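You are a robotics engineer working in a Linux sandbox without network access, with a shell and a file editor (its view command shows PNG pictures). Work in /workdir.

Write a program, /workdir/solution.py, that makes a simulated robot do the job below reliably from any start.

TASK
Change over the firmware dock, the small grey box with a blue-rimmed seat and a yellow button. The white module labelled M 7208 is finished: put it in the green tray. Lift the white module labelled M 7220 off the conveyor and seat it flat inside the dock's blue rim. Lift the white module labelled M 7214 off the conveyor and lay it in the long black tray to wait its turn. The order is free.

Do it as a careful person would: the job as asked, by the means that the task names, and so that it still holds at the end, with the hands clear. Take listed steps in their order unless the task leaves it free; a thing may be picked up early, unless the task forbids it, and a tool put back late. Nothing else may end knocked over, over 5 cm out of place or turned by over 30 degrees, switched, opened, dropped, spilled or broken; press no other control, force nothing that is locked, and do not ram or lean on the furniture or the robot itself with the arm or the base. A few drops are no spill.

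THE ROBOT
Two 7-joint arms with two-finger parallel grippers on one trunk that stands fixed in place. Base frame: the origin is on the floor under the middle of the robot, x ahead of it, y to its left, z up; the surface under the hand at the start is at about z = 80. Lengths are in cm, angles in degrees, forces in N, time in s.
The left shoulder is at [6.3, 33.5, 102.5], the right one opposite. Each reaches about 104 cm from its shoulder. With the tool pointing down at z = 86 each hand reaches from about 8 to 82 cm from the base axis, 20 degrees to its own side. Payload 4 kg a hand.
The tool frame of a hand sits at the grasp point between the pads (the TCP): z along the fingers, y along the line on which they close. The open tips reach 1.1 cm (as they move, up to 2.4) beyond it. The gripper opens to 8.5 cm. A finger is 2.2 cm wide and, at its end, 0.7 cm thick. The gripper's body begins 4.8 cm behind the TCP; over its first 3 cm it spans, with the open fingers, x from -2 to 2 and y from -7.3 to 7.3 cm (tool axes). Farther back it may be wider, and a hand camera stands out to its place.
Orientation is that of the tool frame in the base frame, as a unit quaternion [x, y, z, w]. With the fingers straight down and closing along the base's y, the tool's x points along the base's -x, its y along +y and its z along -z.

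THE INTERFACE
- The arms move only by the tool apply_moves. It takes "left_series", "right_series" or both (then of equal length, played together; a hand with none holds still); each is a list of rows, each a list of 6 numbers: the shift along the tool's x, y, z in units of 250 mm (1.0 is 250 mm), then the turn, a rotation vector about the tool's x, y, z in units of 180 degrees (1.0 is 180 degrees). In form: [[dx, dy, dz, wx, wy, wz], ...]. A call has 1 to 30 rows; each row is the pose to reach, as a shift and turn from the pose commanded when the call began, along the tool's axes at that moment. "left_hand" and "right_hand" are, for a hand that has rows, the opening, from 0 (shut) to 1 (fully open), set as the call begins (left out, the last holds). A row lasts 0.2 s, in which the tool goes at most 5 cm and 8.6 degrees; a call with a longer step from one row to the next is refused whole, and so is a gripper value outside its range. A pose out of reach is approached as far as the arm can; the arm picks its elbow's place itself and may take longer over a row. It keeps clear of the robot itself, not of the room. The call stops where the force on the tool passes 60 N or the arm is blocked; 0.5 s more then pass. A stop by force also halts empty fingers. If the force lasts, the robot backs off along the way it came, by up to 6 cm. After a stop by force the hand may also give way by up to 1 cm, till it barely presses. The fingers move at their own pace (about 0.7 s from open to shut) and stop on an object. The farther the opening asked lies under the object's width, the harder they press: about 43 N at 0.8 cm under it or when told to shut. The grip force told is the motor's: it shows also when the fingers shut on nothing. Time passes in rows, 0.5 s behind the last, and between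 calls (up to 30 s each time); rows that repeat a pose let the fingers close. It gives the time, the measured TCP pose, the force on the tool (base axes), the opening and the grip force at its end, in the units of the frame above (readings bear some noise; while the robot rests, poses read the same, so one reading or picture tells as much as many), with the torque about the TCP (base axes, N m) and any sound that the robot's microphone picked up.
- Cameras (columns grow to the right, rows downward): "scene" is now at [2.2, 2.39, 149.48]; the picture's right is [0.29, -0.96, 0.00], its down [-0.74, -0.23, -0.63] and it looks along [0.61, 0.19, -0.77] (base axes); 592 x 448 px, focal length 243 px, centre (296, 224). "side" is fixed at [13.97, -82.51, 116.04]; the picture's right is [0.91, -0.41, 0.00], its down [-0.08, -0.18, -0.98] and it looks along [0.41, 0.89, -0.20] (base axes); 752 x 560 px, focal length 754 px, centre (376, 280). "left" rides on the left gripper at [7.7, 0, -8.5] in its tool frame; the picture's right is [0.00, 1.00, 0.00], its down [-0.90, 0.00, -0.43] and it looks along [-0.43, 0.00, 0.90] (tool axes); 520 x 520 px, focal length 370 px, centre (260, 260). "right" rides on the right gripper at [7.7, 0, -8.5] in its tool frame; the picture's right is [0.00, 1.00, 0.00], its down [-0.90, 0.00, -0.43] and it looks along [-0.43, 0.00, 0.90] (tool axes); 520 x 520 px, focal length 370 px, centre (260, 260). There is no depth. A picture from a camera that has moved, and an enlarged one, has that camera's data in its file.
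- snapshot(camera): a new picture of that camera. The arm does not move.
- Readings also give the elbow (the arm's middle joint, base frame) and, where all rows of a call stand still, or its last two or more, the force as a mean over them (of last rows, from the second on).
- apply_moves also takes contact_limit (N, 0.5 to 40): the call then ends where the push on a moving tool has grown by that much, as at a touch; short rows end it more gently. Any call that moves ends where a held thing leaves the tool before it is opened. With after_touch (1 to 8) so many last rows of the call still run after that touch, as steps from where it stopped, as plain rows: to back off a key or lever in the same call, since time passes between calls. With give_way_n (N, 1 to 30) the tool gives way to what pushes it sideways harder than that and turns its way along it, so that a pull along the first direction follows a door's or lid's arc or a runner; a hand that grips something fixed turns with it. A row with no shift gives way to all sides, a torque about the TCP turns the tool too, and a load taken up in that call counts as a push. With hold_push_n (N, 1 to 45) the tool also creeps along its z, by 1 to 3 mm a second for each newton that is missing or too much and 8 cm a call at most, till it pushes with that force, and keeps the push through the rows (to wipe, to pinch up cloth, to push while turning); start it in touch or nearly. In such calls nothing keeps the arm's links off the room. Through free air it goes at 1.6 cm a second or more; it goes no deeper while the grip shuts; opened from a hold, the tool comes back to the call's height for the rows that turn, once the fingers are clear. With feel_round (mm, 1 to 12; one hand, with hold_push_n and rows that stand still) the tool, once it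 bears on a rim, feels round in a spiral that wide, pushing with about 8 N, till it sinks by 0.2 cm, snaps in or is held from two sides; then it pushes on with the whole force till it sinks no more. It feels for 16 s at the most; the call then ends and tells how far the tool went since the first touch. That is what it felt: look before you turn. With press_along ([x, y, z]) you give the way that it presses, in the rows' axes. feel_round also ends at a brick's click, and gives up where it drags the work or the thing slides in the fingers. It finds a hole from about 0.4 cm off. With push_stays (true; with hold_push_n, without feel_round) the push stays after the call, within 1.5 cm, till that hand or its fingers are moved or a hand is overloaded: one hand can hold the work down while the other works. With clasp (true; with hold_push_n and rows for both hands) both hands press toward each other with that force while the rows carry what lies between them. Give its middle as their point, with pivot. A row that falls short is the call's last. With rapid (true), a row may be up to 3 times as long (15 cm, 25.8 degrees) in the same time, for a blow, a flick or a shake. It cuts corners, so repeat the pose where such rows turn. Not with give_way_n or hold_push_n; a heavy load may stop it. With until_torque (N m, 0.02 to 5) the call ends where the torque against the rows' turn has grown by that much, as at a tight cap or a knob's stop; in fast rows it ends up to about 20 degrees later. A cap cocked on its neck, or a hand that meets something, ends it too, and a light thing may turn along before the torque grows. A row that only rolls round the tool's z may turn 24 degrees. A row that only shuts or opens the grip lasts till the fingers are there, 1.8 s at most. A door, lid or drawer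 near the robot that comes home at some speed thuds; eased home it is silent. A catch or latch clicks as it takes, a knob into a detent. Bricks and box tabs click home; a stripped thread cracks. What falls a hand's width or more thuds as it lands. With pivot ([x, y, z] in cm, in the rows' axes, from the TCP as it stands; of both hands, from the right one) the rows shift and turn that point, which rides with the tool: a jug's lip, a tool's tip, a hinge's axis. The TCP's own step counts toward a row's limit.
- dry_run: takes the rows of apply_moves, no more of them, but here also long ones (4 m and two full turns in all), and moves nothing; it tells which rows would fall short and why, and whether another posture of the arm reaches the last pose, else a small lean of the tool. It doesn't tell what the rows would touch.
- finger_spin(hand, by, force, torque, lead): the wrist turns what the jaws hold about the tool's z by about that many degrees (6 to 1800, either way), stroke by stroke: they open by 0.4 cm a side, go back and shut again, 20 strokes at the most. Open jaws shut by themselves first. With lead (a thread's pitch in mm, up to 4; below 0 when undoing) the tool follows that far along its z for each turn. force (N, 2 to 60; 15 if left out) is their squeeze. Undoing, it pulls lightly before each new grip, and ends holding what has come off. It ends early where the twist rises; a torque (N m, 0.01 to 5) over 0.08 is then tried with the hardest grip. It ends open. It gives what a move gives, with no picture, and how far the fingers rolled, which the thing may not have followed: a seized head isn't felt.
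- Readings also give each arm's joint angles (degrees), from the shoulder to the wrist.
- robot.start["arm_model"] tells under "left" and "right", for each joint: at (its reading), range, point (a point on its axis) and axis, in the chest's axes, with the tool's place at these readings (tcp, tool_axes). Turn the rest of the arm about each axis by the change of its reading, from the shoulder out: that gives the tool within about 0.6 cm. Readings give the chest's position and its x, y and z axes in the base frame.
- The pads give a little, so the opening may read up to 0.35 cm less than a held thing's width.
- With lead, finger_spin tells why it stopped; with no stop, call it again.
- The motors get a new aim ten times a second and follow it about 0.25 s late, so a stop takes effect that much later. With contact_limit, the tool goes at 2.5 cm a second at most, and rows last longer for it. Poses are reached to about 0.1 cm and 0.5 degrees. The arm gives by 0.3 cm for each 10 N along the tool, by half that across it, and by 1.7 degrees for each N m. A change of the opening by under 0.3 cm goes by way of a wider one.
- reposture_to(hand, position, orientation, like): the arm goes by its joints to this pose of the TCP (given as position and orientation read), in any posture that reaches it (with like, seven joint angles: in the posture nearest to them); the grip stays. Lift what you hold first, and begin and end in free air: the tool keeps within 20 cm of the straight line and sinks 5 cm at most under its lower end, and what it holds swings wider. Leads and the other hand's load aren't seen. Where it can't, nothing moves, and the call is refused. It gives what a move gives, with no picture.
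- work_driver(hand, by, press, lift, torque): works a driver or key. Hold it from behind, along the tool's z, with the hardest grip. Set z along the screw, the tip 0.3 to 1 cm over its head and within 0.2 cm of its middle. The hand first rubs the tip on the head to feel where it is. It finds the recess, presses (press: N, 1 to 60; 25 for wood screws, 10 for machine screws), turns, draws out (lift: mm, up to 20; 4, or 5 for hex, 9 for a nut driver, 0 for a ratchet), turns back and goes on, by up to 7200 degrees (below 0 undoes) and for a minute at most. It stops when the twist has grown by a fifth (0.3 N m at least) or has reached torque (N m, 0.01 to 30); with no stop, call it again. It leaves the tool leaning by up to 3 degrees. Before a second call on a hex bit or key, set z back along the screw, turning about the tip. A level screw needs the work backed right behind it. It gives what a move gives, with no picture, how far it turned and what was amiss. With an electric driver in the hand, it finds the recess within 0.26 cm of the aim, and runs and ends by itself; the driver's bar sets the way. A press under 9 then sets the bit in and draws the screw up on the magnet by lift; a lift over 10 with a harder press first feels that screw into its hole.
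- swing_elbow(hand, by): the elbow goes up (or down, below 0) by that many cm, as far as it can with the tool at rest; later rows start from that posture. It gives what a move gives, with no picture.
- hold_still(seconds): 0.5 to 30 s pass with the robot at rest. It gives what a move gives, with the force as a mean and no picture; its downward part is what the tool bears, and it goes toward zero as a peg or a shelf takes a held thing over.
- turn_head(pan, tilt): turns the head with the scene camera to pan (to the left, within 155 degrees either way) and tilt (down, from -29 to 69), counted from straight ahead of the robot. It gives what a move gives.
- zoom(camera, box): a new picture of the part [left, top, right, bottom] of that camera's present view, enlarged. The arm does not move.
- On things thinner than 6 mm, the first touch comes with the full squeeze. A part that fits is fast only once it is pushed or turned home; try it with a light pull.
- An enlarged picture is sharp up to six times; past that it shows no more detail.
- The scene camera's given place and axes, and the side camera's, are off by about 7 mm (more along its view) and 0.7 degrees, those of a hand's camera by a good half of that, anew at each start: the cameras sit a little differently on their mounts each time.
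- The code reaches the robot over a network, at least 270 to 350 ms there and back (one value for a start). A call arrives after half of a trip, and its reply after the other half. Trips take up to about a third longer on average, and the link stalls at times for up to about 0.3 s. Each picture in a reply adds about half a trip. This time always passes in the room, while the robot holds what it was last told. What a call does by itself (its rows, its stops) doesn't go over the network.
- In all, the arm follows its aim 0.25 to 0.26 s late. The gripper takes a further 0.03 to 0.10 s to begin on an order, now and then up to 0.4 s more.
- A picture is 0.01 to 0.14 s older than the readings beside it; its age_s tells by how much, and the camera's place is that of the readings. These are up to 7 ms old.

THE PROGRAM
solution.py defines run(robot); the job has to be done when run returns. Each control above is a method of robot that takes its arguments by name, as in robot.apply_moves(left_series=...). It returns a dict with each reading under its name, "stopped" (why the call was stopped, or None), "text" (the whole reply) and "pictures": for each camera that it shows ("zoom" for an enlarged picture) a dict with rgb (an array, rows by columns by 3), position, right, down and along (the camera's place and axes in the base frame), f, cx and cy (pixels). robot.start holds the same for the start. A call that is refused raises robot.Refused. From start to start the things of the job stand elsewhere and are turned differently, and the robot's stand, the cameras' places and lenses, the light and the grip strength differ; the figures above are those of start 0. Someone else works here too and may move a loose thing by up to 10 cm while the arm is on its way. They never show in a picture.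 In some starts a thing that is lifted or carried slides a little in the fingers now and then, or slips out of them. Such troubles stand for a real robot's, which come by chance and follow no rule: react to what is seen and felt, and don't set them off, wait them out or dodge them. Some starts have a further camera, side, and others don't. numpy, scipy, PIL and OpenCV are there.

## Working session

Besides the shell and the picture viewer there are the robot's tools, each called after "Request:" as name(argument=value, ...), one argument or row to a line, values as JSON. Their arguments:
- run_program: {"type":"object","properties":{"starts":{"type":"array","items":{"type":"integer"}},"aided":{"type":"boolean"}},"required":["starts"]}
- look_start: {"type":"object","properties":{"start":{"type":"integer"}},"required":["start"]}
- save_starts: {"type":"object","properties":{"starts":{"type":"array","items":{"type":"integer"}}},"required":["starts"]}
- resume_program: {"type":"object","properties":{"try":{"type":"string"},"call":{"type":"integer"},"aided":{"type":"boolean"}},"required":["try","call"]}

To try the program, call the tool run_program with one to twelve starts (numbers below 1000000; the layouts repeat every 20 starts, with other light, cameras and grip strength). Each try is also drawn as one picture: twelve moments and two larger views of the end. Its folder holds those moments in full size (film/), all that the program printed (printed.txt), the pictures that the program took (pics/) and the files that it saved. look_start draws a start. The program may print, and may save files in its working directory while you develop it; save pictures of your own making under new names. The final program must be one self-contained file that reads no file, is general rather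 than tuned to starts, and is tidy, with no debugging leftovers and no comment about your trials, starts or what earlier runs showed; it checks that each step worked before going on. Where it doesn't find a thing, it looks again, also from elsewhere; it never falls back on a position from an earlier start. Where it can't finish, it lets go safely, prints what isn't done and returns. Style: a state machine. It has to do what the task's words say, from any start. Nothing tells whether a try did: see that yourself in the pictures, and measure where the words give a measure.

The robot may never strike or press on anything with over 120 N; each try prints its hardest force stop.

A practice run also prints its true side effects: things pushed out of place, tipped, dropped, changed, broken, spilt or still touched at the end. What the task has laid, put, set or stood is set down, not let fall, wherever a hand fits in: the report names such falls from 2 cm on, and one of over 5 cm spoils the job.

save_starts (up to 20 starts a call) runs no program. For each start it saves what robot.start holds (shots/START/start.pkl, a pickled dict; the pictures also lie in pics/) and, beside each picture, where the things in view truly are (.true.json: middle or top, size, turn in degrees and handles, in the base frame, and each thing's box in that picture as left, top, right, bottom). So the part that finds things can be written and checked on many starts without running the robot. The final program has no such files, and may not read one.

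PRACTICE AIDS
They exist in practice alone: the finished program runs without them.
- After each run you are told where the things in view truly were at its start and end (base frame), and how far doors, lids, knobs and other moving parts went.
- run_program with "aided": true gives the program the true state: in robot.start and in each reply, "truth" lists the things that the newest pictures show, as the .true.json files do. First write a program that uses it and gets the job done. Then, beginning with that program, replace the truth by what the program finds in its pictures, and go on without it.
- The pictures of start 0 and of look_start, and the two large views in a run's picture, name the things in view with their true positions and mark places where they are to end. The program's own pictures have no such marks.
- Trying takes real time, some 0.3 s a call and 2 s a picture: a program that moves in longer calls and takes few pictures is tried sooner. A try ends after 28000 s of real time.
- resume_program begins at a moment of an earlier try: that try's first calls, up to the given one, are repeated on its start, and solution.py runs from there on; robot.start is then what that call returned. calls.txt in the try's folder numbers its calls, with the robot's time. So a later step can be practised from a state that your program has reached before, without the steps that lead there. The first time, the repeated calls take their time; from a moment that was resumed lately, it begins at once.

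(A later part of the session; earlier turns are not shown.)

```bash
cd /workdir; cat src/c_plan.py src/d_robot.py
```

```text
# ---------------------------------------------------------------------------- planning

def attitude(heading, roll, lean):
    """A tool's rotation: heading is the way its camera side faces, and its fingers lean so."""
    return turn("ZXY", heading, roll, np.negative(lean)) @ FINGERS_DOWN


def hover(tools):
    """Where a hand waits, and looks from, before it goes down to these poses."""
    return raised(tools, LIFT + 0.5) @ pose((0.0, 0.0, -6.0))


def way_down(tools):
    top, near = hover(tools), raised(tools, LIFT)
    return np.stack([top, (top + near) / 2, near, tools], axis=-3)


def vantage(rotation, target, distance, slant):
    """The tool pose whose camera sees the target along (slant, 0, 1) in the tool's axes."""
    return pose(target - rotation @ (np.array(CAMERA_PLACE) + distance * np.array([slant, 0.0, 1.0])),
                rotation)


def tip_depth(width):
    """How far the finger tips reach beyond the TCP."""
    return np.interp(width, (0.0, 4.0, 6.2, OPEN_WIDTH), (2.4, 2.25, 1.85, 1.05))


def finger_points(width, side):
    """Points on one finger; a stack of widths gives a stack of such sets."""
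    points = np.concatenate([lattice(*part) for part in FINGER])
    shift = np.stack([0.0 * width, width / 2, tip_depth(width)], axis=-1)
    return (points + shift[..., None, :]) * (1.0, side, 1.0)


def hand_points(width):
    body = np.concatenate([lattice(*part) for part in HAND_BODY])
    return np.concatenate([finger_points(width, -1.0), finger_points(width, 1.0),
                           np.broadcast_to(body, np.shape(width) + body.shape)], axis=-2)


def module_points(above=0.0):
    """Points round a module, from that far above its underside to its top."""
    points = lattice(-MODULE + (0.0, 0.0, above), MODULE, 1.3)
    return points[np.any(abs(points[:, :2]) > MODULE[:2] - 0.1, axis=1) | (points[:, 2] < above - 1.4)]


def wrist_of(side, tools):
    """The wrist's place, counted from the shoulder."""
    return tools[..., :3, 3] - WRIST_LENGTH * tools[..., :3, 2] - SHOULDERS[side]


def joints_of(side, tools):
    """The seven joint angles for these tool poses, with the elbow straight up."""
    wrist = wrist_of(side, tools)
    distance = np.linalg.norm(wrist, axis=-1)

    def corner(near, far):
        cosine = (near ** 2 + distance ** 2 - far ** 2) / (2.0 * near * distance)
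        return np.degrees(np.arccos(np.clip(cosine, -1.0, 1.0)))

    azimuth = np.degrees(np.arctan2(wrist[..., 1], wrist[..., 0]))
    shoulder = np.degrees(np.arccos(wrist[..., 2] / distance)) - corner(UPPER_ARM, FOREARM)
    elbow = corner(UPPER_ARM, FOREARM) + corner(FOREARM, UPPER_ARM)
    hand = np.swapaxes(turn("ZYX", azimuth, shoulder + elbow, 0.0), -1, -2) @ tools[..., :3, :3]
    swivel, bend, twist = np.degrees([np.arctan2(hand[..., 1, 2], hand[..., 0, 2]),
                                      np.arccos(np.clip(hand[..., 2, 2], -1.0, 1.0)),
                                      np.arctan2(-hand[..., 2, 1], hand[..., 2, 0])])
    mirror = np.sign(SHOULDERS[side][1])
    return np.stack([-mirror * azimuth, shoulder, 0.0 * elbow, elbow, mirror * swivel, bend,
                     mirror * twist], axis=-1)


def excess(value, easy, scale):
    return (np.maximum(value - easy, 0.0) / scale) ** 2


def strain(side, tools):
    """How awkward these tool poses are for the arm; infinite where it cannot take them."""
    wrist = wrist_of(side, tools)
    distance = np.linalg.norm(wrist, axis=-1)
    base, _, _, _, swivel, bend, twist = np.moveaxis(joints_of(side, tools), -1, 0)
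    before_trunk = (base > 20.0) & (wrist[..., 0] < 14.0)
    cost = (excess(distance, 66.0, 5.0) + excess(-distance, -38.0, 6.0) + excess(base, 45.0, 25.0)
            + excess(abs(swivel), 70.0, 50.0) + excess(abs(twist), 110.0, 40.0)
            + excess(bend, 100.0, 12.0) + excess(-bend, -25.0, 15.0))
    able = ((REACH[0] < distance) & (distance < REACH[1]) & (bend < 115.0) & (abs(twist) < 165.0)
            & (np.hypot(wrist[..., 0], wrist[..., 1]) > 15.0) & ~before_trunk)
    return np.where(able, cost, np.inf)


def within_reach(side, tool):
    """The pose, moved level toward the shoulder or away from it till the arm can take it."""
    wrist = wrist_of(side, tool)
    radius = np.hypot(*wrist[:2])
    radii = np.r_[max(radius, 18.0), np.arange(18.0, REACH[1], 0.25)]
    tools = pose(np.outer(radii / radius - 1.0, wrist * (1.0, 1.0, 0.0))) @ tool
    distance, bend = np.hypot(radii, wrist[2]), joints_of(side, tools)[:, 5]
    overreach = (excess(distance, REACH[1] - 0.3, 1.0) + excess(-distance, -REACH[0] - 3.0, 1.0)
                 + excess(bend, 114.0, 2.0))
    return tools[np.argmin(overreach + 0.01 * abs(radii - radius))]


def sweep(side, start, end, laps=0, arc=False):
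    """Poses from start to end: on a straight line, or with the wrist circling the shoulder.

    The heading takes the short way round, and then as many more full turns as laps tells."""
    ends = np.stack([start, end])
    angles = Rotation.from_matrix(ends[:, :3, :3] @ FINGERS_DOWN).as_euler("ZXY", degrees=True)
    change = wrap(angles[1] - angles[0]) + (360.0 * laps, 0.0, 0.0)
    count = int(max(gap(start, end)[0] / 3.0, np.linalg.norm(change) / 6.0)) + 1
    share = np.arange(1, count + 1)[:, None] / count
    rotations = turn("ZXY", *(angles[0] + share * change).T) @ FINGERS_DOWN
    positions = start[:3, 3] + share * (end - start)[:3, 3]
    if arc:
        wrists = np.log(wrist_of(side, ends)[:, :2] @ (1.0, 1.0j))
        wrists = np.exp(wrists[0] + share[:, 0] * (wrists[1] - wrists[0]))
        positions[:, :2] = (np.column_stack([wrists.real, wrists.imag]) + SHOULDERS[side][:2]
                            + WRIST_LENGTH * rotations[:, :2, 2])
    return pose(positions, rotations)


def grasp_options(module):
    """Ways to grasp a module: tool poses, openings, its pose in the shut hand, and costs.

    The pads take its long sides. They square up a module that is met a little askew."""
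    heading, lean, shift, height, skew, roll = combinations(
        (0, 180), (-15, 0, 15, 25, 35, 45, 52, 58), (-1.2, 0.0, 1.2), (0.9, 1.45),
        (0, -5, 5, -10, 10, -15, 15), (0, -8, 8, -14, 14))
    along = (shift - lean / 35.0) * np.cos(np.radians(heading))
    pinch = level(along, 0.0, height + 0.6 - MODULE[2])
    lowest = tip_depth(2 * MODULE[1]) * np.cos(np.radians(lean)) + 1.1 * abs(np.sin(np.radians(lean)))
    hand = level(0.0, 0.0, lowest - 0.6) @ pose(rotation=attitude(heading, 0.0, lean))
    tools = module @ pinch @ pose(rotation=turn("ZXY", skew, roll, 0.0)) @ hand
    costs = ((lean / 50.0) ** 2 + 0.6 * (lean < 0) + 0.2 * abs(shift) + 0.5 * height
             + abs(skew) / 8.0 + abs(roll) / 3.0)
    widths = np.where((skew == 0) & (roll == 0), RELEASE_WIDTH, OPEN_WIDTH)
    return tools, widths, np.linalg.inv(pinch @ hand), costs


def cheapest(costs, extra_costs, batch):
    """The index with the least cost + extra cost, and that sum; or None if none is finite.

    The extra costs are dear to work out, so they are asked for in batches, cheapest first."""
    order = np.argsort(costs)
    best, least = None, np.inf
    for first in range(0, len(order), batch):
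        indices = order[first:first + batch]
        indices = indices[costs[indices] < least - 0.3]
        if not len(indices):
            break
        totals = costs[indices] + extra_costs(indices, least)
        if totals.min() < least:
            best, least = indices[np.argmin(totals)], totals.min()
    return best, least


Plan = namedtuple("Plan", "label goal side pick width grip cost")


class Station:
    """What is known of the bench and the things on it, and the plans that follow from it."""

    def __init__(self):
        self.holders = {}               # name: pose
        self.modules = {}               # label: pose, of those that no hand holds

    def furniture(self):
        """The fixed things, as a frame and two corners in it."""
        return [(self.holders["dock"], (x0, y0, BENCH_Z), (x1, y1, BENCH_Z + height))
                for x0, x1, y0, y1, height in FURNITURE.values()]

    def obstacles(self, without=None):
        x0, x1, y0, y1 = BENCH_TOP
        boxes = [(self.holders["dock"], (x0, y0, 0.0), (x1, y1, BENCH_Z))] + self.furniture()
        for name, frame in self.holders.items():
            (inner_x, inner_y), (x, y), _, floor, rim, _ = HOLDERS[name]
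            boxes += [(frame, (x0, y0, 0.0), (x1, y1, top)) for x0, x1, y0, y1, top in (
                (-x, x, -y, y, floor), (-x, -inner_x, -y, y, rim), (inner_x, x, -y, y, rim),
                (-x, x, -y, -inner_y, rim), (-x, x, inner_y, y, rim))]
        return boxes + [(module, -MODULE, MODULE) for label, module in self.modules.items()
                        if label != without]

    def clearances(self, poses, points, without=None):
        """For each row of poses, how near the points come to each obstacle, up to 3 cm."""
        cloud = transform(poses, points).reshape(len(poses), -1, 3).astype(np.float32)
        bounds = corners(cloud.min(axis=(0, 1)), cloud.max(axis=(0, 1)))
        boxes = self.obstacles(without)
        result = np.full((len(poses), len(boxes)), 3.0)
        for column, (frame, low, high) in enumerate(boxes):
            inverse = np.linalg.inv(frame @ pose(np.add(low, high) / 2)).astype(np.float32)
            half = (np.subtract(high, low) / 2).astype(np.float32)
            span = transform(inverse, bounds)
            if np.all(np.maximum(span.min(axis=0), -span.max(axis=0)) < half + 3.0):
                x, y, z = np.moveaxis(abs(transform(inverse, cloud)) - half, -1, 0)
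                outside = np.sqrt(sum(np.maximum(axis, 0.0) ** 2 for axis in (x, y, z)))
                inside = np.minimum(np.maximum(np.maximum(x, y), z), 0.0)
                result[:, column] = np.minimum((outside + inside).min(axis=1), 3.0)
        return result

    def crowding(self, poses, points, without=None):
        clearances = self.clearances(poses, points, without)
        return np.where(clearances.min(axis=1) > 0.2, excess(-clearances, -1.2, 1.1).sum(axis=1), np.inf)

    def on_belt(self, point):
        x, y, _ = transform(np.linalg.inv(self.holders["dock"]), point[None])[0]
        return BELT[0] < x < BELT[1] and BELT[2] < y < BELT[3]

    def floor_under(self, point):
        """The height of the surface that a module would lie on at this place."""
        if self.on_belt(point) and point[2] > BELT_Z - 3.0:
            return BELT_Z
        for name, frame in self.holders.items():
            if np.all(abs(transform(np.linalg.inv(frame), point[None])[0, :2]) < HOLDERS[name].inner):
                return HOLDERS[name].floor
        return BENCH_Z

    def margin(self, name, modules):
        """How far inside a holder's walls these modules' corners are."""
        points = transform(np.linalg.inv(self.holders[name]) @ modules, corners(-MODULE, MODULE))
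        return np.min(HOLDERS[name].inner - abs(points[..., :2]), axis=(-1, -2))

    def rests_in(self, goal, module):
        """Whether the module lies flat on the floor of that holder, or of the bench."""
        floor = BENCH_Z if goal == "bench" else HOLDERS[goal].floor
        underside = transform(module, corners(-MODULE, MODULE * (1.0, 1.0, -1.0)))
        if np.any(abs(underside[:, 2] - floor) > 0.65):
            return False
        if goal == "dock" and abs(wrap(yaw_of(module) - yaw_of(self.holders[goal]))) > 10.0:
            return False
        return goal == "bench" or self.margin(goal, module) > -0.6

    def spots(self, goal):
        """Poses in which a module may be set down there, with costs."""
        dock = self.holders["dock"]
        if goal == "dock":
            return dock @ level([0.0], 0.0, HOLDERS[goal].floor + MODULE[2]), np.zeros(1)
        if goal == "bench":
            x, y, yaw = combinations(np.arange(-60, 20, 4.0), np.arange(-25, 1, 4.0), np.arange(0, 360, 30))
            spots = dock @ level(x, y, BENCH_Z + MODULE[2], yaw)
            free = np.ones(len(spots), bool)
            for name, frame in self.holders.items():
                offsets = transform(np.linalg.inv(frame), spots[:, :3, 3])[:, :2]
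                free &= np.any(abs(offsets) > np.add(HOLDERS[name].outer, 6.0), axis=1)
            return spots[free], np.hypot(*(spots[free, :2, 3] - BENCH_MIDDLE).T) / 12.0
        holder = HOLDERS[goal]
        x, y, yaw = combinations(np.linspace(-1, 1, 7) * (holder.inner[0] - 4.5),
                                 (-1.8, 0.0, 1.8), np.arange(0, 360, 10))
        spots = self.holders[goal] @ level(x, y, holder.floor + MODULE[2], yaw)
        margin = self.margin(goal, spots)
        costs = (excess(-margin, -2.5, 1.2) + 0.8 * abs(np.sin(np.radians(2 * yaw)))
                 + 0.05 * np.hypot(x, y))
        return spots[margin > 0.8], costs[margin > 0.8]

    def placement(self, side, grip, goal, label, near=None):
        """The best tool pose for setting down a module held with this grip, and its cost."""
        spots, costs = self.spots(goal)
        tools = spots @ np.linalg.inv(grip)
        ways = way_down(tools)
        costs = costs + strain(side, ways[:, [0, 2, 3]]).max(axis=1)
        if near is not None:
            costs += detour(near, tools)
        hand = np.concatenate([hand_points(2 * MODULE[1]), finger_points(RELEASE_WIDTH, -1.0),
                               finger_points(RELEASE_WIDTH, 1.0), transform(grip, module_points(1.2))])
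        best, cost = cheapest(costs, lambda indices, _: self.crowding(ways[indices], hand, label), 12)
        return (None if best is None else tools[best]), cost

    def plan(self, label, goal, tools_now, barred):
        """The best way to take a module to the goal with one grasp; None if there is none."""
        module = self.modules[label]
        picks, widths, grips, grasp_costs = grasp_options(module)
        ways = way_down(picks)
        body = module_points(1.2)
        room = min(0.2, self.clearances(module[None], body, label).min() - 0.1)
        plans = []
        for side, tool in tools_now.items():
            costs = grasp_costs + strain(side, ways[:, [0, 2, 3]]).max(axis=1) + detour(tool, ways[:, 0])
            for other_side, pick in barred:
                costs[(other_side == side) & (detour(pick, picks) < 0.25)] = np.inf
            placements = {}

            def extra_costs(indices, least):
                extra = self.crowding(ways[indices], hand_points(widths[indices, None]))
                extra += self.crowding(picks[indices], hand_points(2 * MODULE[1]), label)
                lifted = self.clearances(ways[indices] @ grips[indices, None], body, label)
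                extra[lifted.min(axis=1) < room] = np.inf
                for row in np.flatnonzero(costs[indices] + extra < least):
                    grip = grips[indices[row]]
                    if grip.tobytes() not in placements:
                        placements[grip.tobytes()] = self.placement(side, grip, goal, label)[1]
                    extra[row] += placements[grip.tobytes()]
                return extra

            best, cost = cheapest(costs, extra_costs, 12)
            if best is not None:
                plans.append(Plan(label, goal, side, picks[best], widths[best], grips[best], cost))
        return min(plans, key=lambda plan: plan.cost, default=None)

    def routes(self, side, start, end, points):
        """Paths on which the points, which ride with the tool, keep clear; the easiest first."""
        wanted = np.minimum(self.clearances(np.stack([start, end]), points).min(axis=0) - 0.3, 2.0)
        found = []
        for climb in (0.0, 3.0, 6.0, 10.0, 15.0, 22.0):
            height = min(start[2, 3], end[2, 3]) + climb
            first, last = (within_reach(side, raised(tool, height - tool[2, 3])) if tool[2, 3] < height
                           else tool for tool in (start, end))
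            for laps, arc in itertools.product((0, -1, 1), (False, True)):
                path = np.concatenate([sweep(side, start, first), sweep(side, first, last, laps, arc),
                                       sweep(side, last, end)])
                jumps = np.sum(abs(np.diff(joints_of(side, path), axis=0)) > 60.0)
                cost = np.minimum(strain(side, path), 15.0).mean() + 10.0 * jumps + 0.1 * len(path) + arc
                found.append((cost, path))
        found.sort(key=lambda entry: entry[0])
        return (path for _, path in found if np.all(self.clearances(path[None], points) > wanted))


def detour(tool, tools):
    """The cost of going from one tool pose to others: it rises quickly, then levels off."""
    turned = np.linalg.norm(tools[..., :3, :3] - tool[:3, :3], axis=(-1, -2))
    return 0.7 * np.tanh(np.linalg.norm(tools[..., :3, 3] - tool[:3, 3], axis=-1) / 25.0 + turned)


# ---------------------------------------------------------------------------- the robot

class Mishap(Exception):
    """A step did not end as it should."""


class Camera:
    def __init__(self, robot, name):
        self.robot, self.name = robot, name
        self.correction = np.eye(4)
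        self.whole = None

    def view(self, picture):
        view = View(picture)
        view.camera = view.camera @ self.correction
        return view

    def look(self):
        self.whole = self.view(self.robot.snapshot(camera=self.name)["pictures"][self.name])
        return self.whole

    def zoom(self, point, half_size):
        """An enlarged view round a point; the camera must be where it was at its last look."""
        depth = transform(np.linalg.inv(self.whole.camera), point[None])[0, 2]
        size = np.array(self.whole.grey.shape[::-1], float)
        half = size / 2 * np.clip(2.0 * half_size * self.whole.lens[0, 0] / depth / size[1], 0.12, 0.9)
        middle = np.clip(self.whole.project(point[None])[0], half, size - half)
        box = [int(value) for value in np.r_[middle - half, middle + half]]
        return self.view(self.robot.zoom(camera=self.name, box=box)["pictures"]["zoom"])


class Arm:
    def __init__(self, robot, side):
        self.robot, self.side = robot, side
        self.camera = Camera(robot, side)
        self.grip = None                # the pose in the tool's frame of the module that it holds
        outward = np.sign(SHOULDERS[side][1])
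        self.rest = pose((22.0, 62.0 * outward, 112.0), attitude(61.0 * outward, 0.0, 0.0))
        self.update(robot.start)

    def update(self, reply):
        position, orientation, self.width, self.elbow = (
            reply[f"{self.side}_{name}"] for name in ("position", "orientation", "grip_width", "elbow"))
        self.tool = pose(position, Rotation.from_quat(orientation).as_matrix())
        return reply

    def is_at(self, tool, distance=1.0, angle=3.0):
        return np.all(np.less(gap(self.tool, tool), (distance, angle)))

    def is_gripping(self):
        return abs(self.width - 2 * MODULE[1]) < 0.5

    def rows(self, path):
        steps = np.linalg.inv(self.tool) @ path
        turns = Rotation.from_matrix(steps[:, :3, :3]).as_rotvec() / np.pi
        return {f"{self.side}_series": np.hstack([steps[:, :3, 3] / 25.0, turns]).tolist()}

    def paced(self, path, step):
        """The path, cut into steps that one row may take."""
        poses = [self.tool]
        for target in path:
            start = poses[-1]
            change = np.linalg.inv(start) @ target
            change = np.r_[change[:3, 3], Rotation.from_matrix(change[:3, :3]).as_rotvec(degrees=True)]
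            efforts = np.divide(gap(start, target), (step, 6.5))
            count = int(np.ceil(efforts.max() - 0.01))
            poses += [start @ nudge(change * k / count) for k in range(1, count + 1)]
        return np.array(poses[1:])

    def can_follow(self, path):
        chosen = np.unique(np.linspace(0, len(path) - 1, 30).round().astype(int))
        return "would fall short:" not in self.robot.dry_run(**self.rows(path[chosen]))["text"]

    def play(self, path, step, **options):
        """Moves along the path; returns why the robot stopped early, if it did."""
        poses = self.paced(path, step)
        for first in range(0, len(poses), 30):
            part = poses[first:first + 30]
            stopped = self.update(self.robot.apply_moves(**self.rows(part), **options))["stopped"]
            if self.grip is not None and not self.is_gripping():
                raise Mishap("the module has slipped out of the fingers")
            if stopped:
                return stopped
            if not self.is_at(part[-1]):
                raise Mishap(f"the {self.side} hand fell short of its way")
        return None

    def follow(self, path, step=3.5):
        stopped = self.play(path, step)
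        if stopped:
            raise Mishap(stopped)

    def cruise(self, path):
        """Follows a long path in legs, and between them keeps the elbow up over the bench."""
        for leg in np.array_split(path, int(np.ceil(len(path) / 14))):
            self.follow(leg)
            shoulder = np.radians(joints_of(self.side, self.tool)[1])
            slack = SHOULDERS[self.side][2] + UPPER_ARM * np.cos(shoulder) - self.elbow[2]
            if slack > 4.0 and self.elbow[2] < ELBOW_Z:
                self.update(self.robot.swing_elbow(hand=self.side, by=float(slack - 1.0)))

    def feel(self, tool, step):
        """Goes slowly toward the pose; tells whether a touch has stopped the hand."""
        return self.play([tool], step, contact_limit=TOUCH) is not None

    def back_away(self):
        """Goes straight up from where it took or left a module, and then back along the fingers."""
        self.follow([raised(self.tool, LIFT), within_reach(self.side, hover(self.tool))], 1.5)

    def set_width(self, width):
        command = {f"{self.side}_series": [[0.0] * 6], f"{self.side}_hand": float(width / OPEN_WIDTH)}
        self.update(self.robot.apply_moves(**command))

    def swing_to(self, tool):
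        """Goes through free air by the joints, into a posture with the elbow up."""
        self.update(self.robot.reposture_to(
            hand=self.side, position=tool[:3, 3].tolist(),
            orientation=Rotation.from_matrix(tool[:3, :3]).as_quat().tolist(),
            like=joints_of(self.side, tool).tolist()))
        if not self.is_at(tool, 1.5, 4.0):
            raise Mishap(f"the {self.side} hand fell short of its way")

    def look(self):
        """A view from the hand, in which the fingers and what they hold are marked as hidden."""
        view = self.camera.look()
        for side in (-1.0, 1.0):
            finger = finger_points(self.width, side)
            view.hide(self.tool, finger.min(axis=0) * (0.7, 1.0, 1.0) - 0.2,
                      finger.max(axis=0) * (0.7, 1.0, 1.0) + 0.2)
        view.hide(self.tool, *HAND_BODY[0][:2])
        return view
```

```bash
cd /workdir; cat src/e_states.py
```

```text
# -------------------------------------------------------------------- the state machine

class Changeover:
    """Each state is a method that does one step, checks it, and returns the next state.

    prepare -> survey -> gauge_dock -> choose, then for each module
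    approach -> grasp -> carry -> set_down -> release -> verify -> choose,
    and, when nothing is left to choose, final_check -> finish. A module that is not where it
    was leads to search, a step that goes wrong to recover, and too many tries to abandon.
    """

    def __init__(self, robot):
        self.robot = robot
        self.arms = {side: Arm(robot, side) for side in SHOULDERS}
        self.head = Camera(robot, "scene")
        self.station, self.face = Station(), Face()
        self.arm = self.arms["right"]   # the one at work; the other one rests
        self.label = self.goal = self.plan = self.place = None
        self.done, self.checked, self.abandoned = set(), set(), {}
        self.visits = Counter()
        self.barred = []                # grasps that have failed since the last good one
        self.misses = 0                 # times that the held module did not come to lie flat
        self.dock_gauged = False

    def run(self):
        state = self.prepare
        while state is not None:
            self.visits[state.__name__, self.label] += 1
            if self.visits[state.__name__, self.label] > MOST_VISITS and state != self.choose:
                state = self.abandon
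            try:
                state = state()
            except (Mishap, self.robot.Refused) as mishap:
                print(f"Setback: {mishap}")
                state = self.recover

    # Moving

    def travel(self, tool):
        """Takes the working hand to a pose through free air."""
        arm = self.arm
        if arm.is_at(tool, 0.3, 1.0):
            return
        points = hand_points(arm.width)
        if arm.grip is not None:
            points = np.concatenate([points, transform(arm.grip, module_points())])
        for path in itertools.islice(self.station.routes(arm.side, arm.tool, tool, points), 4):
            if (len(path) <= 4 and arm.is_at(tool, 6.0, 15.0)) or arm.can_follow(path):
                arm.cruise(path)
                return
        self.rise(arm)
        arm.swing_to(self.overhead(arm, tool))
        arm.follow(sweep(arm.side, arm.tool, tool))

    @staticmethod
    def overhead(arm, tool):
        return within_reach(arm.side, raised(tool, max(SAFE_Z - tool[2, 3], 0.0)))

    def rise(self, arm):
        arm.follow(sweep(arm.side, arm.tool, self.overhead(arm, arm.tool)))

    def park(self, arm):
        if not arm.is_at(arm.rest, 2.0, 5.0):
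            self.rise(arm)
            arm.swing_to(arm.rest)

    def take_arm(self, side):
        if side != self.arm.side:
            self.park(self.arm)
        self.arm = self.arms[side]

    def go_look_at(self, rotation, target, distance, slant):
        """Brings the hand's camera to bear on the target, leaning the hand if that eases the arm."""
        side = self.arm.side
        axis = np.cross(target - SHOULDERS[side], (0.0, 0.0, 1.0))
        leans = np.array([0.0, 10.0, 20.0, 30.0, -10.0, -20.0])
        turns = Rotation.from_rotvec(np.outer(leans, axis / np.linalg.norm(axis)), degrees=True)
        tools = vantage(turns.as_matrix() @ rotation, target, distance, slant)
        tools[:, 2, 3] = np.maximum(tools[:, 2, 3], LOOK_Z)
        self.travel(within_reach(side, tools[np.argmin(strain(side, tools) + abs(leans) / 7.0)]))
        return self.arm.look()

    def sweep_with_hands(self, places):
        """Views of the places, one after another, each from the nearer hand."""
        for place in places:
            self.take_arm("left" if place[1] > 0.0 else "right")
            away = place - SHOULDERS[self.arm.side]
            lean = np.clip(np.hypot(*away[:2]) - 55.0, 0.0, 40.0)
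            rotation = attitude(np.degrees(np.arctan2(away[1], away[0])), 0.0, lean)
            yield place, self.go_look_at(rotation, place, 38.0, -0.3)

    # Seeing

    def sight_holder(self, view, name, around, half_size):
        """Looks for a holder round a pose and notes where it is; returns the sighting or None."""
        sighting = find_holder(view, name, around, half_size, self.station.holders.get(name))
        if sighting is not None:
            self.station.holders[name] = sighting.pose
        return sighting

    def mask_surroundings(self, view):
        """Hides the furniture, the modules and the floor, where no tray is to be looked for."""
        for name, (frame, low, high) in zip(FURNITURE, self.station.furniture()):
            view.hide(frame, np.add(low, (0.0, 0.0, 2.5 * (name in RAISED_FURNITURE))), high)
        x0, x1, y0, _ = BENCH_TOP
        view.hide(self.station.holders["dock"], (x0, y0 - 80.0, BENCH_Z), (x1, y0, BENCH_Z))
        for module in self.station.modules.values():
            view.hide(module, -MODULE, MODULE)

    def track_tray(self, view, name):
        """Sees with the hand's camera where a known tray is now; returns the sighting or None."""
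        if self.arm.grip is not None:
            view.hide(self.arm.tool @ self.arm.grip, -MODULE - 0.2, MODULE + 0.2)
        self.mask_surroundings(view)
        return self.sight_holder(view, name, self.station.holders[name], (28.0, 28.0))

    def inspect_tray(self, name, rotation):
        """Looks at a tray's far edge, from farther off if need be. One not seen is forgotten."""
        holder, seen = HOLDERS[name], False
        ahead = rotation[:, 0] * (1.0, 1.0, 0.0) / np.hypot(*rotation[:2, 0])
        for distance in (28.0, 42.0):
            tray = raised(self.station.holders[name], holder.rim)
            target = tray[:3, 3] + (abs(ahead @ tray[:3, :2]) @ holder.outer - 4.5) * ahead
            view = self.go_look_at(rotation, target, distance, -0.1)
            if self.arm.grip is not None:
                self.measure_grip(view)
            sighting = self.track_tray(view, name)
            seen = seen or sighting is not None
            if sighting is not None and min(sighting.ends, sighting.sides) > 4.0:
                break
        if not seen:
            del self.station.holders[name]
        return seen

    def sight_modules(self, camera, view, around, half_size, heights):
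        """Notes the modules that the view shows round a place; returns their labels."""
        seen = set()
        for height in heights:
            for module in self.face.find(view, level(*around[:2], height), half_size, ALL_YAWS, 3):
                module = self.face.laid_on(view, module, self.station.floor_under(module[:3, 3]))
                label = self.face.read(view, module)
                if label is None:
                    close = camera.zoom(module[:3, 3], 7.0)
                    for again in self.face.find(close, module, 1.5, [0.0], 1):
                        label = self.face.read(close, again)
                if label is None or label in seen:
                    continue
                seen.add(label)
                known = self.station.modules.get(label)
                if camera is not self.head or known is None or gap(known, module)[0] > 3.5:
                    self.station.modules[label] = module
        return seen

    def find_again(self, view, module):
        """A module's pose, if the view shows it close to the given one; else None."""
        for tilt in (0.0, 20.0, -20.0, 40.0, -40.0):
            guess = module @ pose(rotation=turn("ZXY", 0.0, 0.0, tilt))
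            for found in self.face.find(view, guess, 3.5, (-8.0, 0.0, 8.0), 1):
                return found
        return None

    def measure_grip(self, view):
        """Sees how the module sits in the fingers now; returns its pose."""
        module = self.find_again(view, self.arm.tool @ self.arm.grip)
        if module is None:
            raise Mishap("the module is not to be seen in the fingers")
        self.arm.grip = np.linalg.inv(self.arm.tool) @ module
        return module

    def search_places(self, near):
        """Places that cover the bench and the belt, the nearest to the given point first."""
        x, y = combinations((30.0, 52.0, 74.0, 96.0), np.arange(-55.0, 56.0, 22.0))
        places = np.column_stack([x, y, np.full(len(x), BENCH_Z)])
        places = places[np.hypot(x, abs(y) - 33.5) < 102.0]
        return places[np.argsort(np.linalg.norm(places - near, axis=1))]

    # States

    def prepare(self):
        """Calibrates the hand cameras and takes the hands out of the head camera's view."""
        for side, arm in self.arms.items():
            correction, quality = calibrate_mount(self.robot.start["pictures"][side],
                                                  self.robot.start[f"{side}_grip_width"])
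            self.park(arm)
            if quality < 0.8:
                second = calibrate_mount(arm.camera.look().picture, arm.width)
                correction, _ = max((correction, quality), second, key=lambda result: result[1])
            arm.camera.correction = correction
        return self.survey

    def survey(self):
        """Finds the dock and the trays, from more sides till all are found; then the modules."""
        station, whole = self.station, level(48.0, 0.0, BENCH_Z)

        def views():
            for pan, tilt in HEAD_POSES:
                self.robot.turn_head(pan=pan, tilt=tilt)
                yield whole, (38.0, 72.0), self.head.look()
            if "dock" in station.holders:
                for place, view in self.sweep_with_hands(self.search_places(np.r_[BENCH_MIDDLE, 0.0])[:10]):
                    yield level(*place), (30.0, 30.0), view

        self.park(self.arm)
        for around, half_size, view in views():
            if "dock" in station.holders or self.sight_holder(view, "dock", around, half_size):
                self.mask_surroundings(view)
                for name in HOLDERS.keys() - station.holders.keys():
                    self.sight_holder(view, name, around, half_size)
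            if len(station.holders) == len(HOLDERS):
                break
        for label, goal in GOALS.items():
            if not {"dock", goal} <= station.holders.keys() and label not in self.done:
                self.abandoned[label] = "its place was not found"
        if "dock" in station.holders and not station.modules and self.head.whole is view:
            dock = station.holders["dock"]
            seat, belt = transform(dock, np.array([(0.0, 0.0, HOLDERS["dock"].floor + MODULE[2]),
                                                   (-33.0, 27.0, BELT_Z + MODULE[2])]))
            for place, zoomed, searched in ((seat, 9.0, 5.0), (belt, 17.0, 22.0)):
                self.sight_modules(self.head, self.head.zoom(place, zoomed), place, searched, [place[2]])
        return self.choose

    def gauge_dock(self):
        """Measures the dock closely from straight above. It is bolted down, so once is enough."""
        dock = self.station.holders["dock"]
        rim = raised(dock, HOLDERS["dock"].rim)[:3, 3]
        self.take_arm("left" if rim[1] > 0.0 else "right")
        for heading, distance in ((0.0, 21.0), (0.0, 32.0), (60.0, 21.0), (-60.0, 21.0)):
            view = self.go_look_at(attitude(heading, 0.0, 10.0), rim, distance, -0.2)
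            sighting = self.sight_holder(view, "dock", dock, (20.0, 20.0))
            if sighting is not None and sighting.ends > 10.0 and sighting.sides > 15.0 and distance < 25.0:
                break
        self.dock_gauged = True
        return self.choose

    def choose(self):
        """Picks the next module that can be moved, and plans its trip."""
        station = self.station
        pending = [label for label in GOALS if label not in self.done and label not in self.abandoned]
        if not pending:
            return self.final_check
        if not self.dock_gauged:
            return self.gauge_dock
        for self.label in pending:
            if self.label not in station.modules:
                return self.search
        for self.label in pending:
            if self.make_plan():
                return self.approach
        self.label = pending[0]
        if self.barred:
            self.barred = []
            return self.search
        self.abandoned[self.label] = "no way was found to move it"
        return self.choose

    def make_plan(self):
        """Plans the module's trip to its goal, or to the bench where that is much easier."""
        station, label = self.station, self.label
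        module = station.modules[label]
        if GOALS[label] == "dock" and any(station.margin("dock", other) > -5.0
                                          for name, other in station.modules.items() if name != label):
            return False
        tools = {side: arm.tool for side, arm in self.arms.items()}
        plan = station.plan(label, GOALS[label], tools, self.barred)
        if plan is None or plan.cost > 6.0:
            regrip = station.plan(label, "bench", tools, self.barred)
            if regrip is not None and (plan is None or regrip.cost + 3.5 < plan.cost):
                plan = regrip
        self.plan = plan
        return plan is not None

    def approach(self):
        """Goes over the module, sees where it lies now, and plans again on that."""
        station, label = self.station, self.label
        self.take_arm(self.plan.side)
        self.barred.append((self.plan.side, self.plan.pick))
        self.travel(hover(self.plan.pick))
        self.barred.pop()
        view, expected = self.arm.look(), station.modules[label]
        if label not in self.sight_modules(self.arm.camera, view, expected[:3, 3], 14.0, [expected[2, 3]]):
            return self.search
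        if not self.make_plan():
            return self.choose
        near = self.plan.side == self.arm.side and self.arm.is_at(hover(self.plan.pick), 6.0, 30.0)
        return self.grasp if near else self.approach

    def grasp(self):
        """Goes down round the module, shuts the fingers and lifts it."""
        arm, plan = self.arm, self.plan
        module = self.station.modules[self.label]
        self.barred.append((plan.side, plan.pick))
        self.travel(hover(plan.pick))
        if abs(arm.width - plan.width) > 0.15:
            arm.set_width(plan.width)
        arm.follow([raised(plan.pick, LIFT)], 2.0)
        touched = arm.feel(plan.pick, 0.5)
        found = self.find_again(arm.look(), module)
        moved = found is None or np.any(np.greater(gap(found, module), (0.8, 8.0)))
        if moved or not touched:
            self.barred.pop()
        if moved or touched:
            arm.back_away()
            return self.approach
        arm.set_width(SQUEEZE_WIDTH)
        if not arm.is_gripping():
            raise Mishap("the fingers did not shut on the module")
        arm.grip, self.goal, self.barred, self.misses = plan.grip, plan.goal, [], 0
        del self.station.modules[self.label]
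        arm.back_away()
        return self.carry

    def plan_placement(self):
        """Plans how to set the held module down: at its goal, or else on the bench."""
        arm = self.arm
        for self.goal in dict.fromkeys((self.goal, "bench")):
            if self.goal == "bench" or self.goal in self.station.holders:
                self.place, _ = self.station.placement(arm.side, arm.grip, self.goal, self.label, self.place)
                if self.place is not None:
                    return
        raise Mishap("no way was found to set the module down")

    def carry(self):
        """Plans where to set the module down; on the way to a tray, sees where that is now."""
        self.measure_grip(self.arm.look())
        self.place = None
        self.plan_placement()
        if self.goal in TRAYS:
            if not self.inspect_tray(self.goal, self.place[:3, :3]):
                print(f"The {self.goal} is out of sight; the module waits on the bench.")
            self.plan_placement()
        return self.set_down

    def set_down(self):
        """Lowers the module till it touches, and makes sure that it lies where it should."""
        arm, station, goal = self.arm, self.station, self.goal
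        self.travel(hover(self.place))
        view = arm.look()
        self.measure_grip(view)
        if goal in TRAYS:
            before = station.holders[goal]
            if self.track_tray(view, goal) and gap(before, station.holders[goal])[0] > 2.5:
                return self.carry
        self.plan_placement()
        if self.goal != goal or not arm.is_at(hover(self.place), 4.0, 15.0):
            return self.set_down
        aim = self.place @ arm.grip @ level(*AIM_SHIFTS[self.misses], 0.0) @ np.linalg.inv(arm.grip)
        arm.follow([raised(aim, LIFT)], 1.5)
        touched = arm.feel(raised(aim, 0.6), 0.5) or arm.feel(raised(aim, -0.9), 0.2)
        module = self.measure_grip(arm.look())
        if touched and station.rests_in(goal, module):
            return self.release
        arm.back_away()
        self.misses += 1
        if self.misses == len(AIM_SHIFTS):
            self.goal, self.misses, self.dock_gauged = "bench", 0, False
        return self.carry

    def release(self):
        """Lets go, draws the hand back and looks at the result."""
        arm, station, label = self.arm, self.station, self.label
        module = station.modules[label] = arm.tool @ arm.grip
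        arm.grip = None
        arm.set_width(RELEASE_WIDTH)
        arm.back_away()
        if self.goal != GOALS[label]:
            station.modules[label] = level(*module[:2, 3], BENCH_Z + MODULE[2], yaw_of(module))
            return self.choose if len(station.holders) == len(HOLDERS) else self.survey
        return self.verify

    def verify(self):
        """Checks with the hand's camera that the module lies flat inside its holder."""
        station, label, goal = self.station, self.label, GOALS[self.label]
        view, expected = self.arm.look(), station.modules[label]
        if label not in self.sight_modules(self.arm.camera, view, expected[:3, 3], 12.0, [expected[2, 3]]):
            return self.search
        if goal in TRAYS and not (self.track_tray(view, goal) or self.inspect_tray(goal, self.arm.tool[:3, :3])):
            return self.survey
        if station.rests_in(goal, station.modules[label]):
            print(f"M {label} lies in the {goal}.")
            self.done.add(label)
        return self.choose

    def search(self):
        """Looks for a module: round where it last was, then all over, by head and by hand."""
        station, label = self.station, self.label
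        last = station.modules.pop(label, None)
        near = np.r_[BENCH_MIDDLE, BENCH_Z] if last is None else last[:3, 3]
        near = np.r_[near[:2], station.floor_under(near)]
        heights = (BENCH_Z + 2.5, BELT_Z + MODULE[2])

        def views():
            if last is not None and not self.arm.is_at(self.arm.rest, 2.0, 5.0):
                yield self.arm.camera, near, self.go_look_at(self.arm.tool[:3, :3], near, 36.0, -0.3)
            self.park(self.arm)
            self.robot.turn_head(pan=HEAD_POSES[0][0], tilt=HEAD_POSES[0][1])
            self.head.look()
            places = np.vstack([near, self.search_places(near)])
            for place in places:
                yield self.head, place, self.head.zoom(place, 16.0)
            for place, view in self.sweep_with_hands(places):
                yield self.arm.camera, place, view

        for camera, place, view in views():
            if label in self.sight_modules(camera, view, place, 22.0, heights):
                return self.choose
        self.abandoned[label] = "it was not found"
        return self.choose

    def recover(self):
        """Gets the hand into free air after a setback, and goes on from what it then holds."""
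        arm = self.arm
        arm.update(self.robot.hold_still(seconds=0.5))
        if arm.grip is not None and arm.is_gripping():
            arm.follow([within_reach(arm.side, raised(arm.tool, 3.0))], 1.5)
            return self.carry
        if arm.grip is not None:
            self.station.modules[self.label], arm.grip = arm.tool @ arm.grip, None
            arm.set_width(OPEN_WIDTH)
            return self.search
        if arm.width < RELEASE_WIDTH - 0.2:
            arm.set_width(RELEASE_WIDTH)
        self.park(arm)
        return self.choose if self.station.holders else self.survey

    def abandon(self):
        """Gives up a module after too many tries; one that is held is set down on the bench."""
        arm = self.arm
        if self.label is None or self.label in self.abandoned:
            return self.finish
        self.abandoned[self.label] = "it took too many tries"
        if arm.grip is not None:
            self.goal = "bench"
            with contextlib.suppress(Mishap, self.robot.Refused):
                self.plan_placement()
                self.travel(raised(self.place, LIFT))
            arm.feel(raised(arm.tool, BENCH_Z - arm.tool[2, 3]), 0.5)
            self.station.modules[self.label], arm.grip = arm.tool @ arm.grip, None
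            arm.set_width(RELEASE_WIDTH)
            arm.back_away()
        return self.choose

    def final_check(self):
        """With both hands clear, sees that every module that was set down is still in place."""
        station = self.station
        for self.label in sorted(self.done - self.checked):
            self.park(self.arm)
            if self.head.whole is None or not self.checked:
                self.head.look()
            self.checked.add(self.label)
            before = station.modules[self.label]
            place = before[:3, 3]
            seen = self.sight_modules(self.head, self.head.zoom(place, 12.0), place, 12.0, [place[2]])
            if self.label not in seen or station.modules[self.label] is not before:
                self.done.remove(self.label)
                next(self.sweep_with_hands([station.modules[self.label][:3, 3]]))
                return self.verify
        return self.finish

    def finish(self):
        for label, goal in GOALS.items():
            if label not in self.done:
                reason = self.abandoned.get(label, "the work could not go on")
                print(f"Not done: M {label} is not in the {goal}, as {reason}.")
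        try:
            self.park(self.arm)
        except (Mishap, self.robot.Refused) as mishap:
            print(f"The {self.arm.side} hand could not be parked: {mishap}")
        if len(self.done) == len(GOALS):
            print("The changeover is done.")


def run(robot):
    Changeover(robot).run()
```

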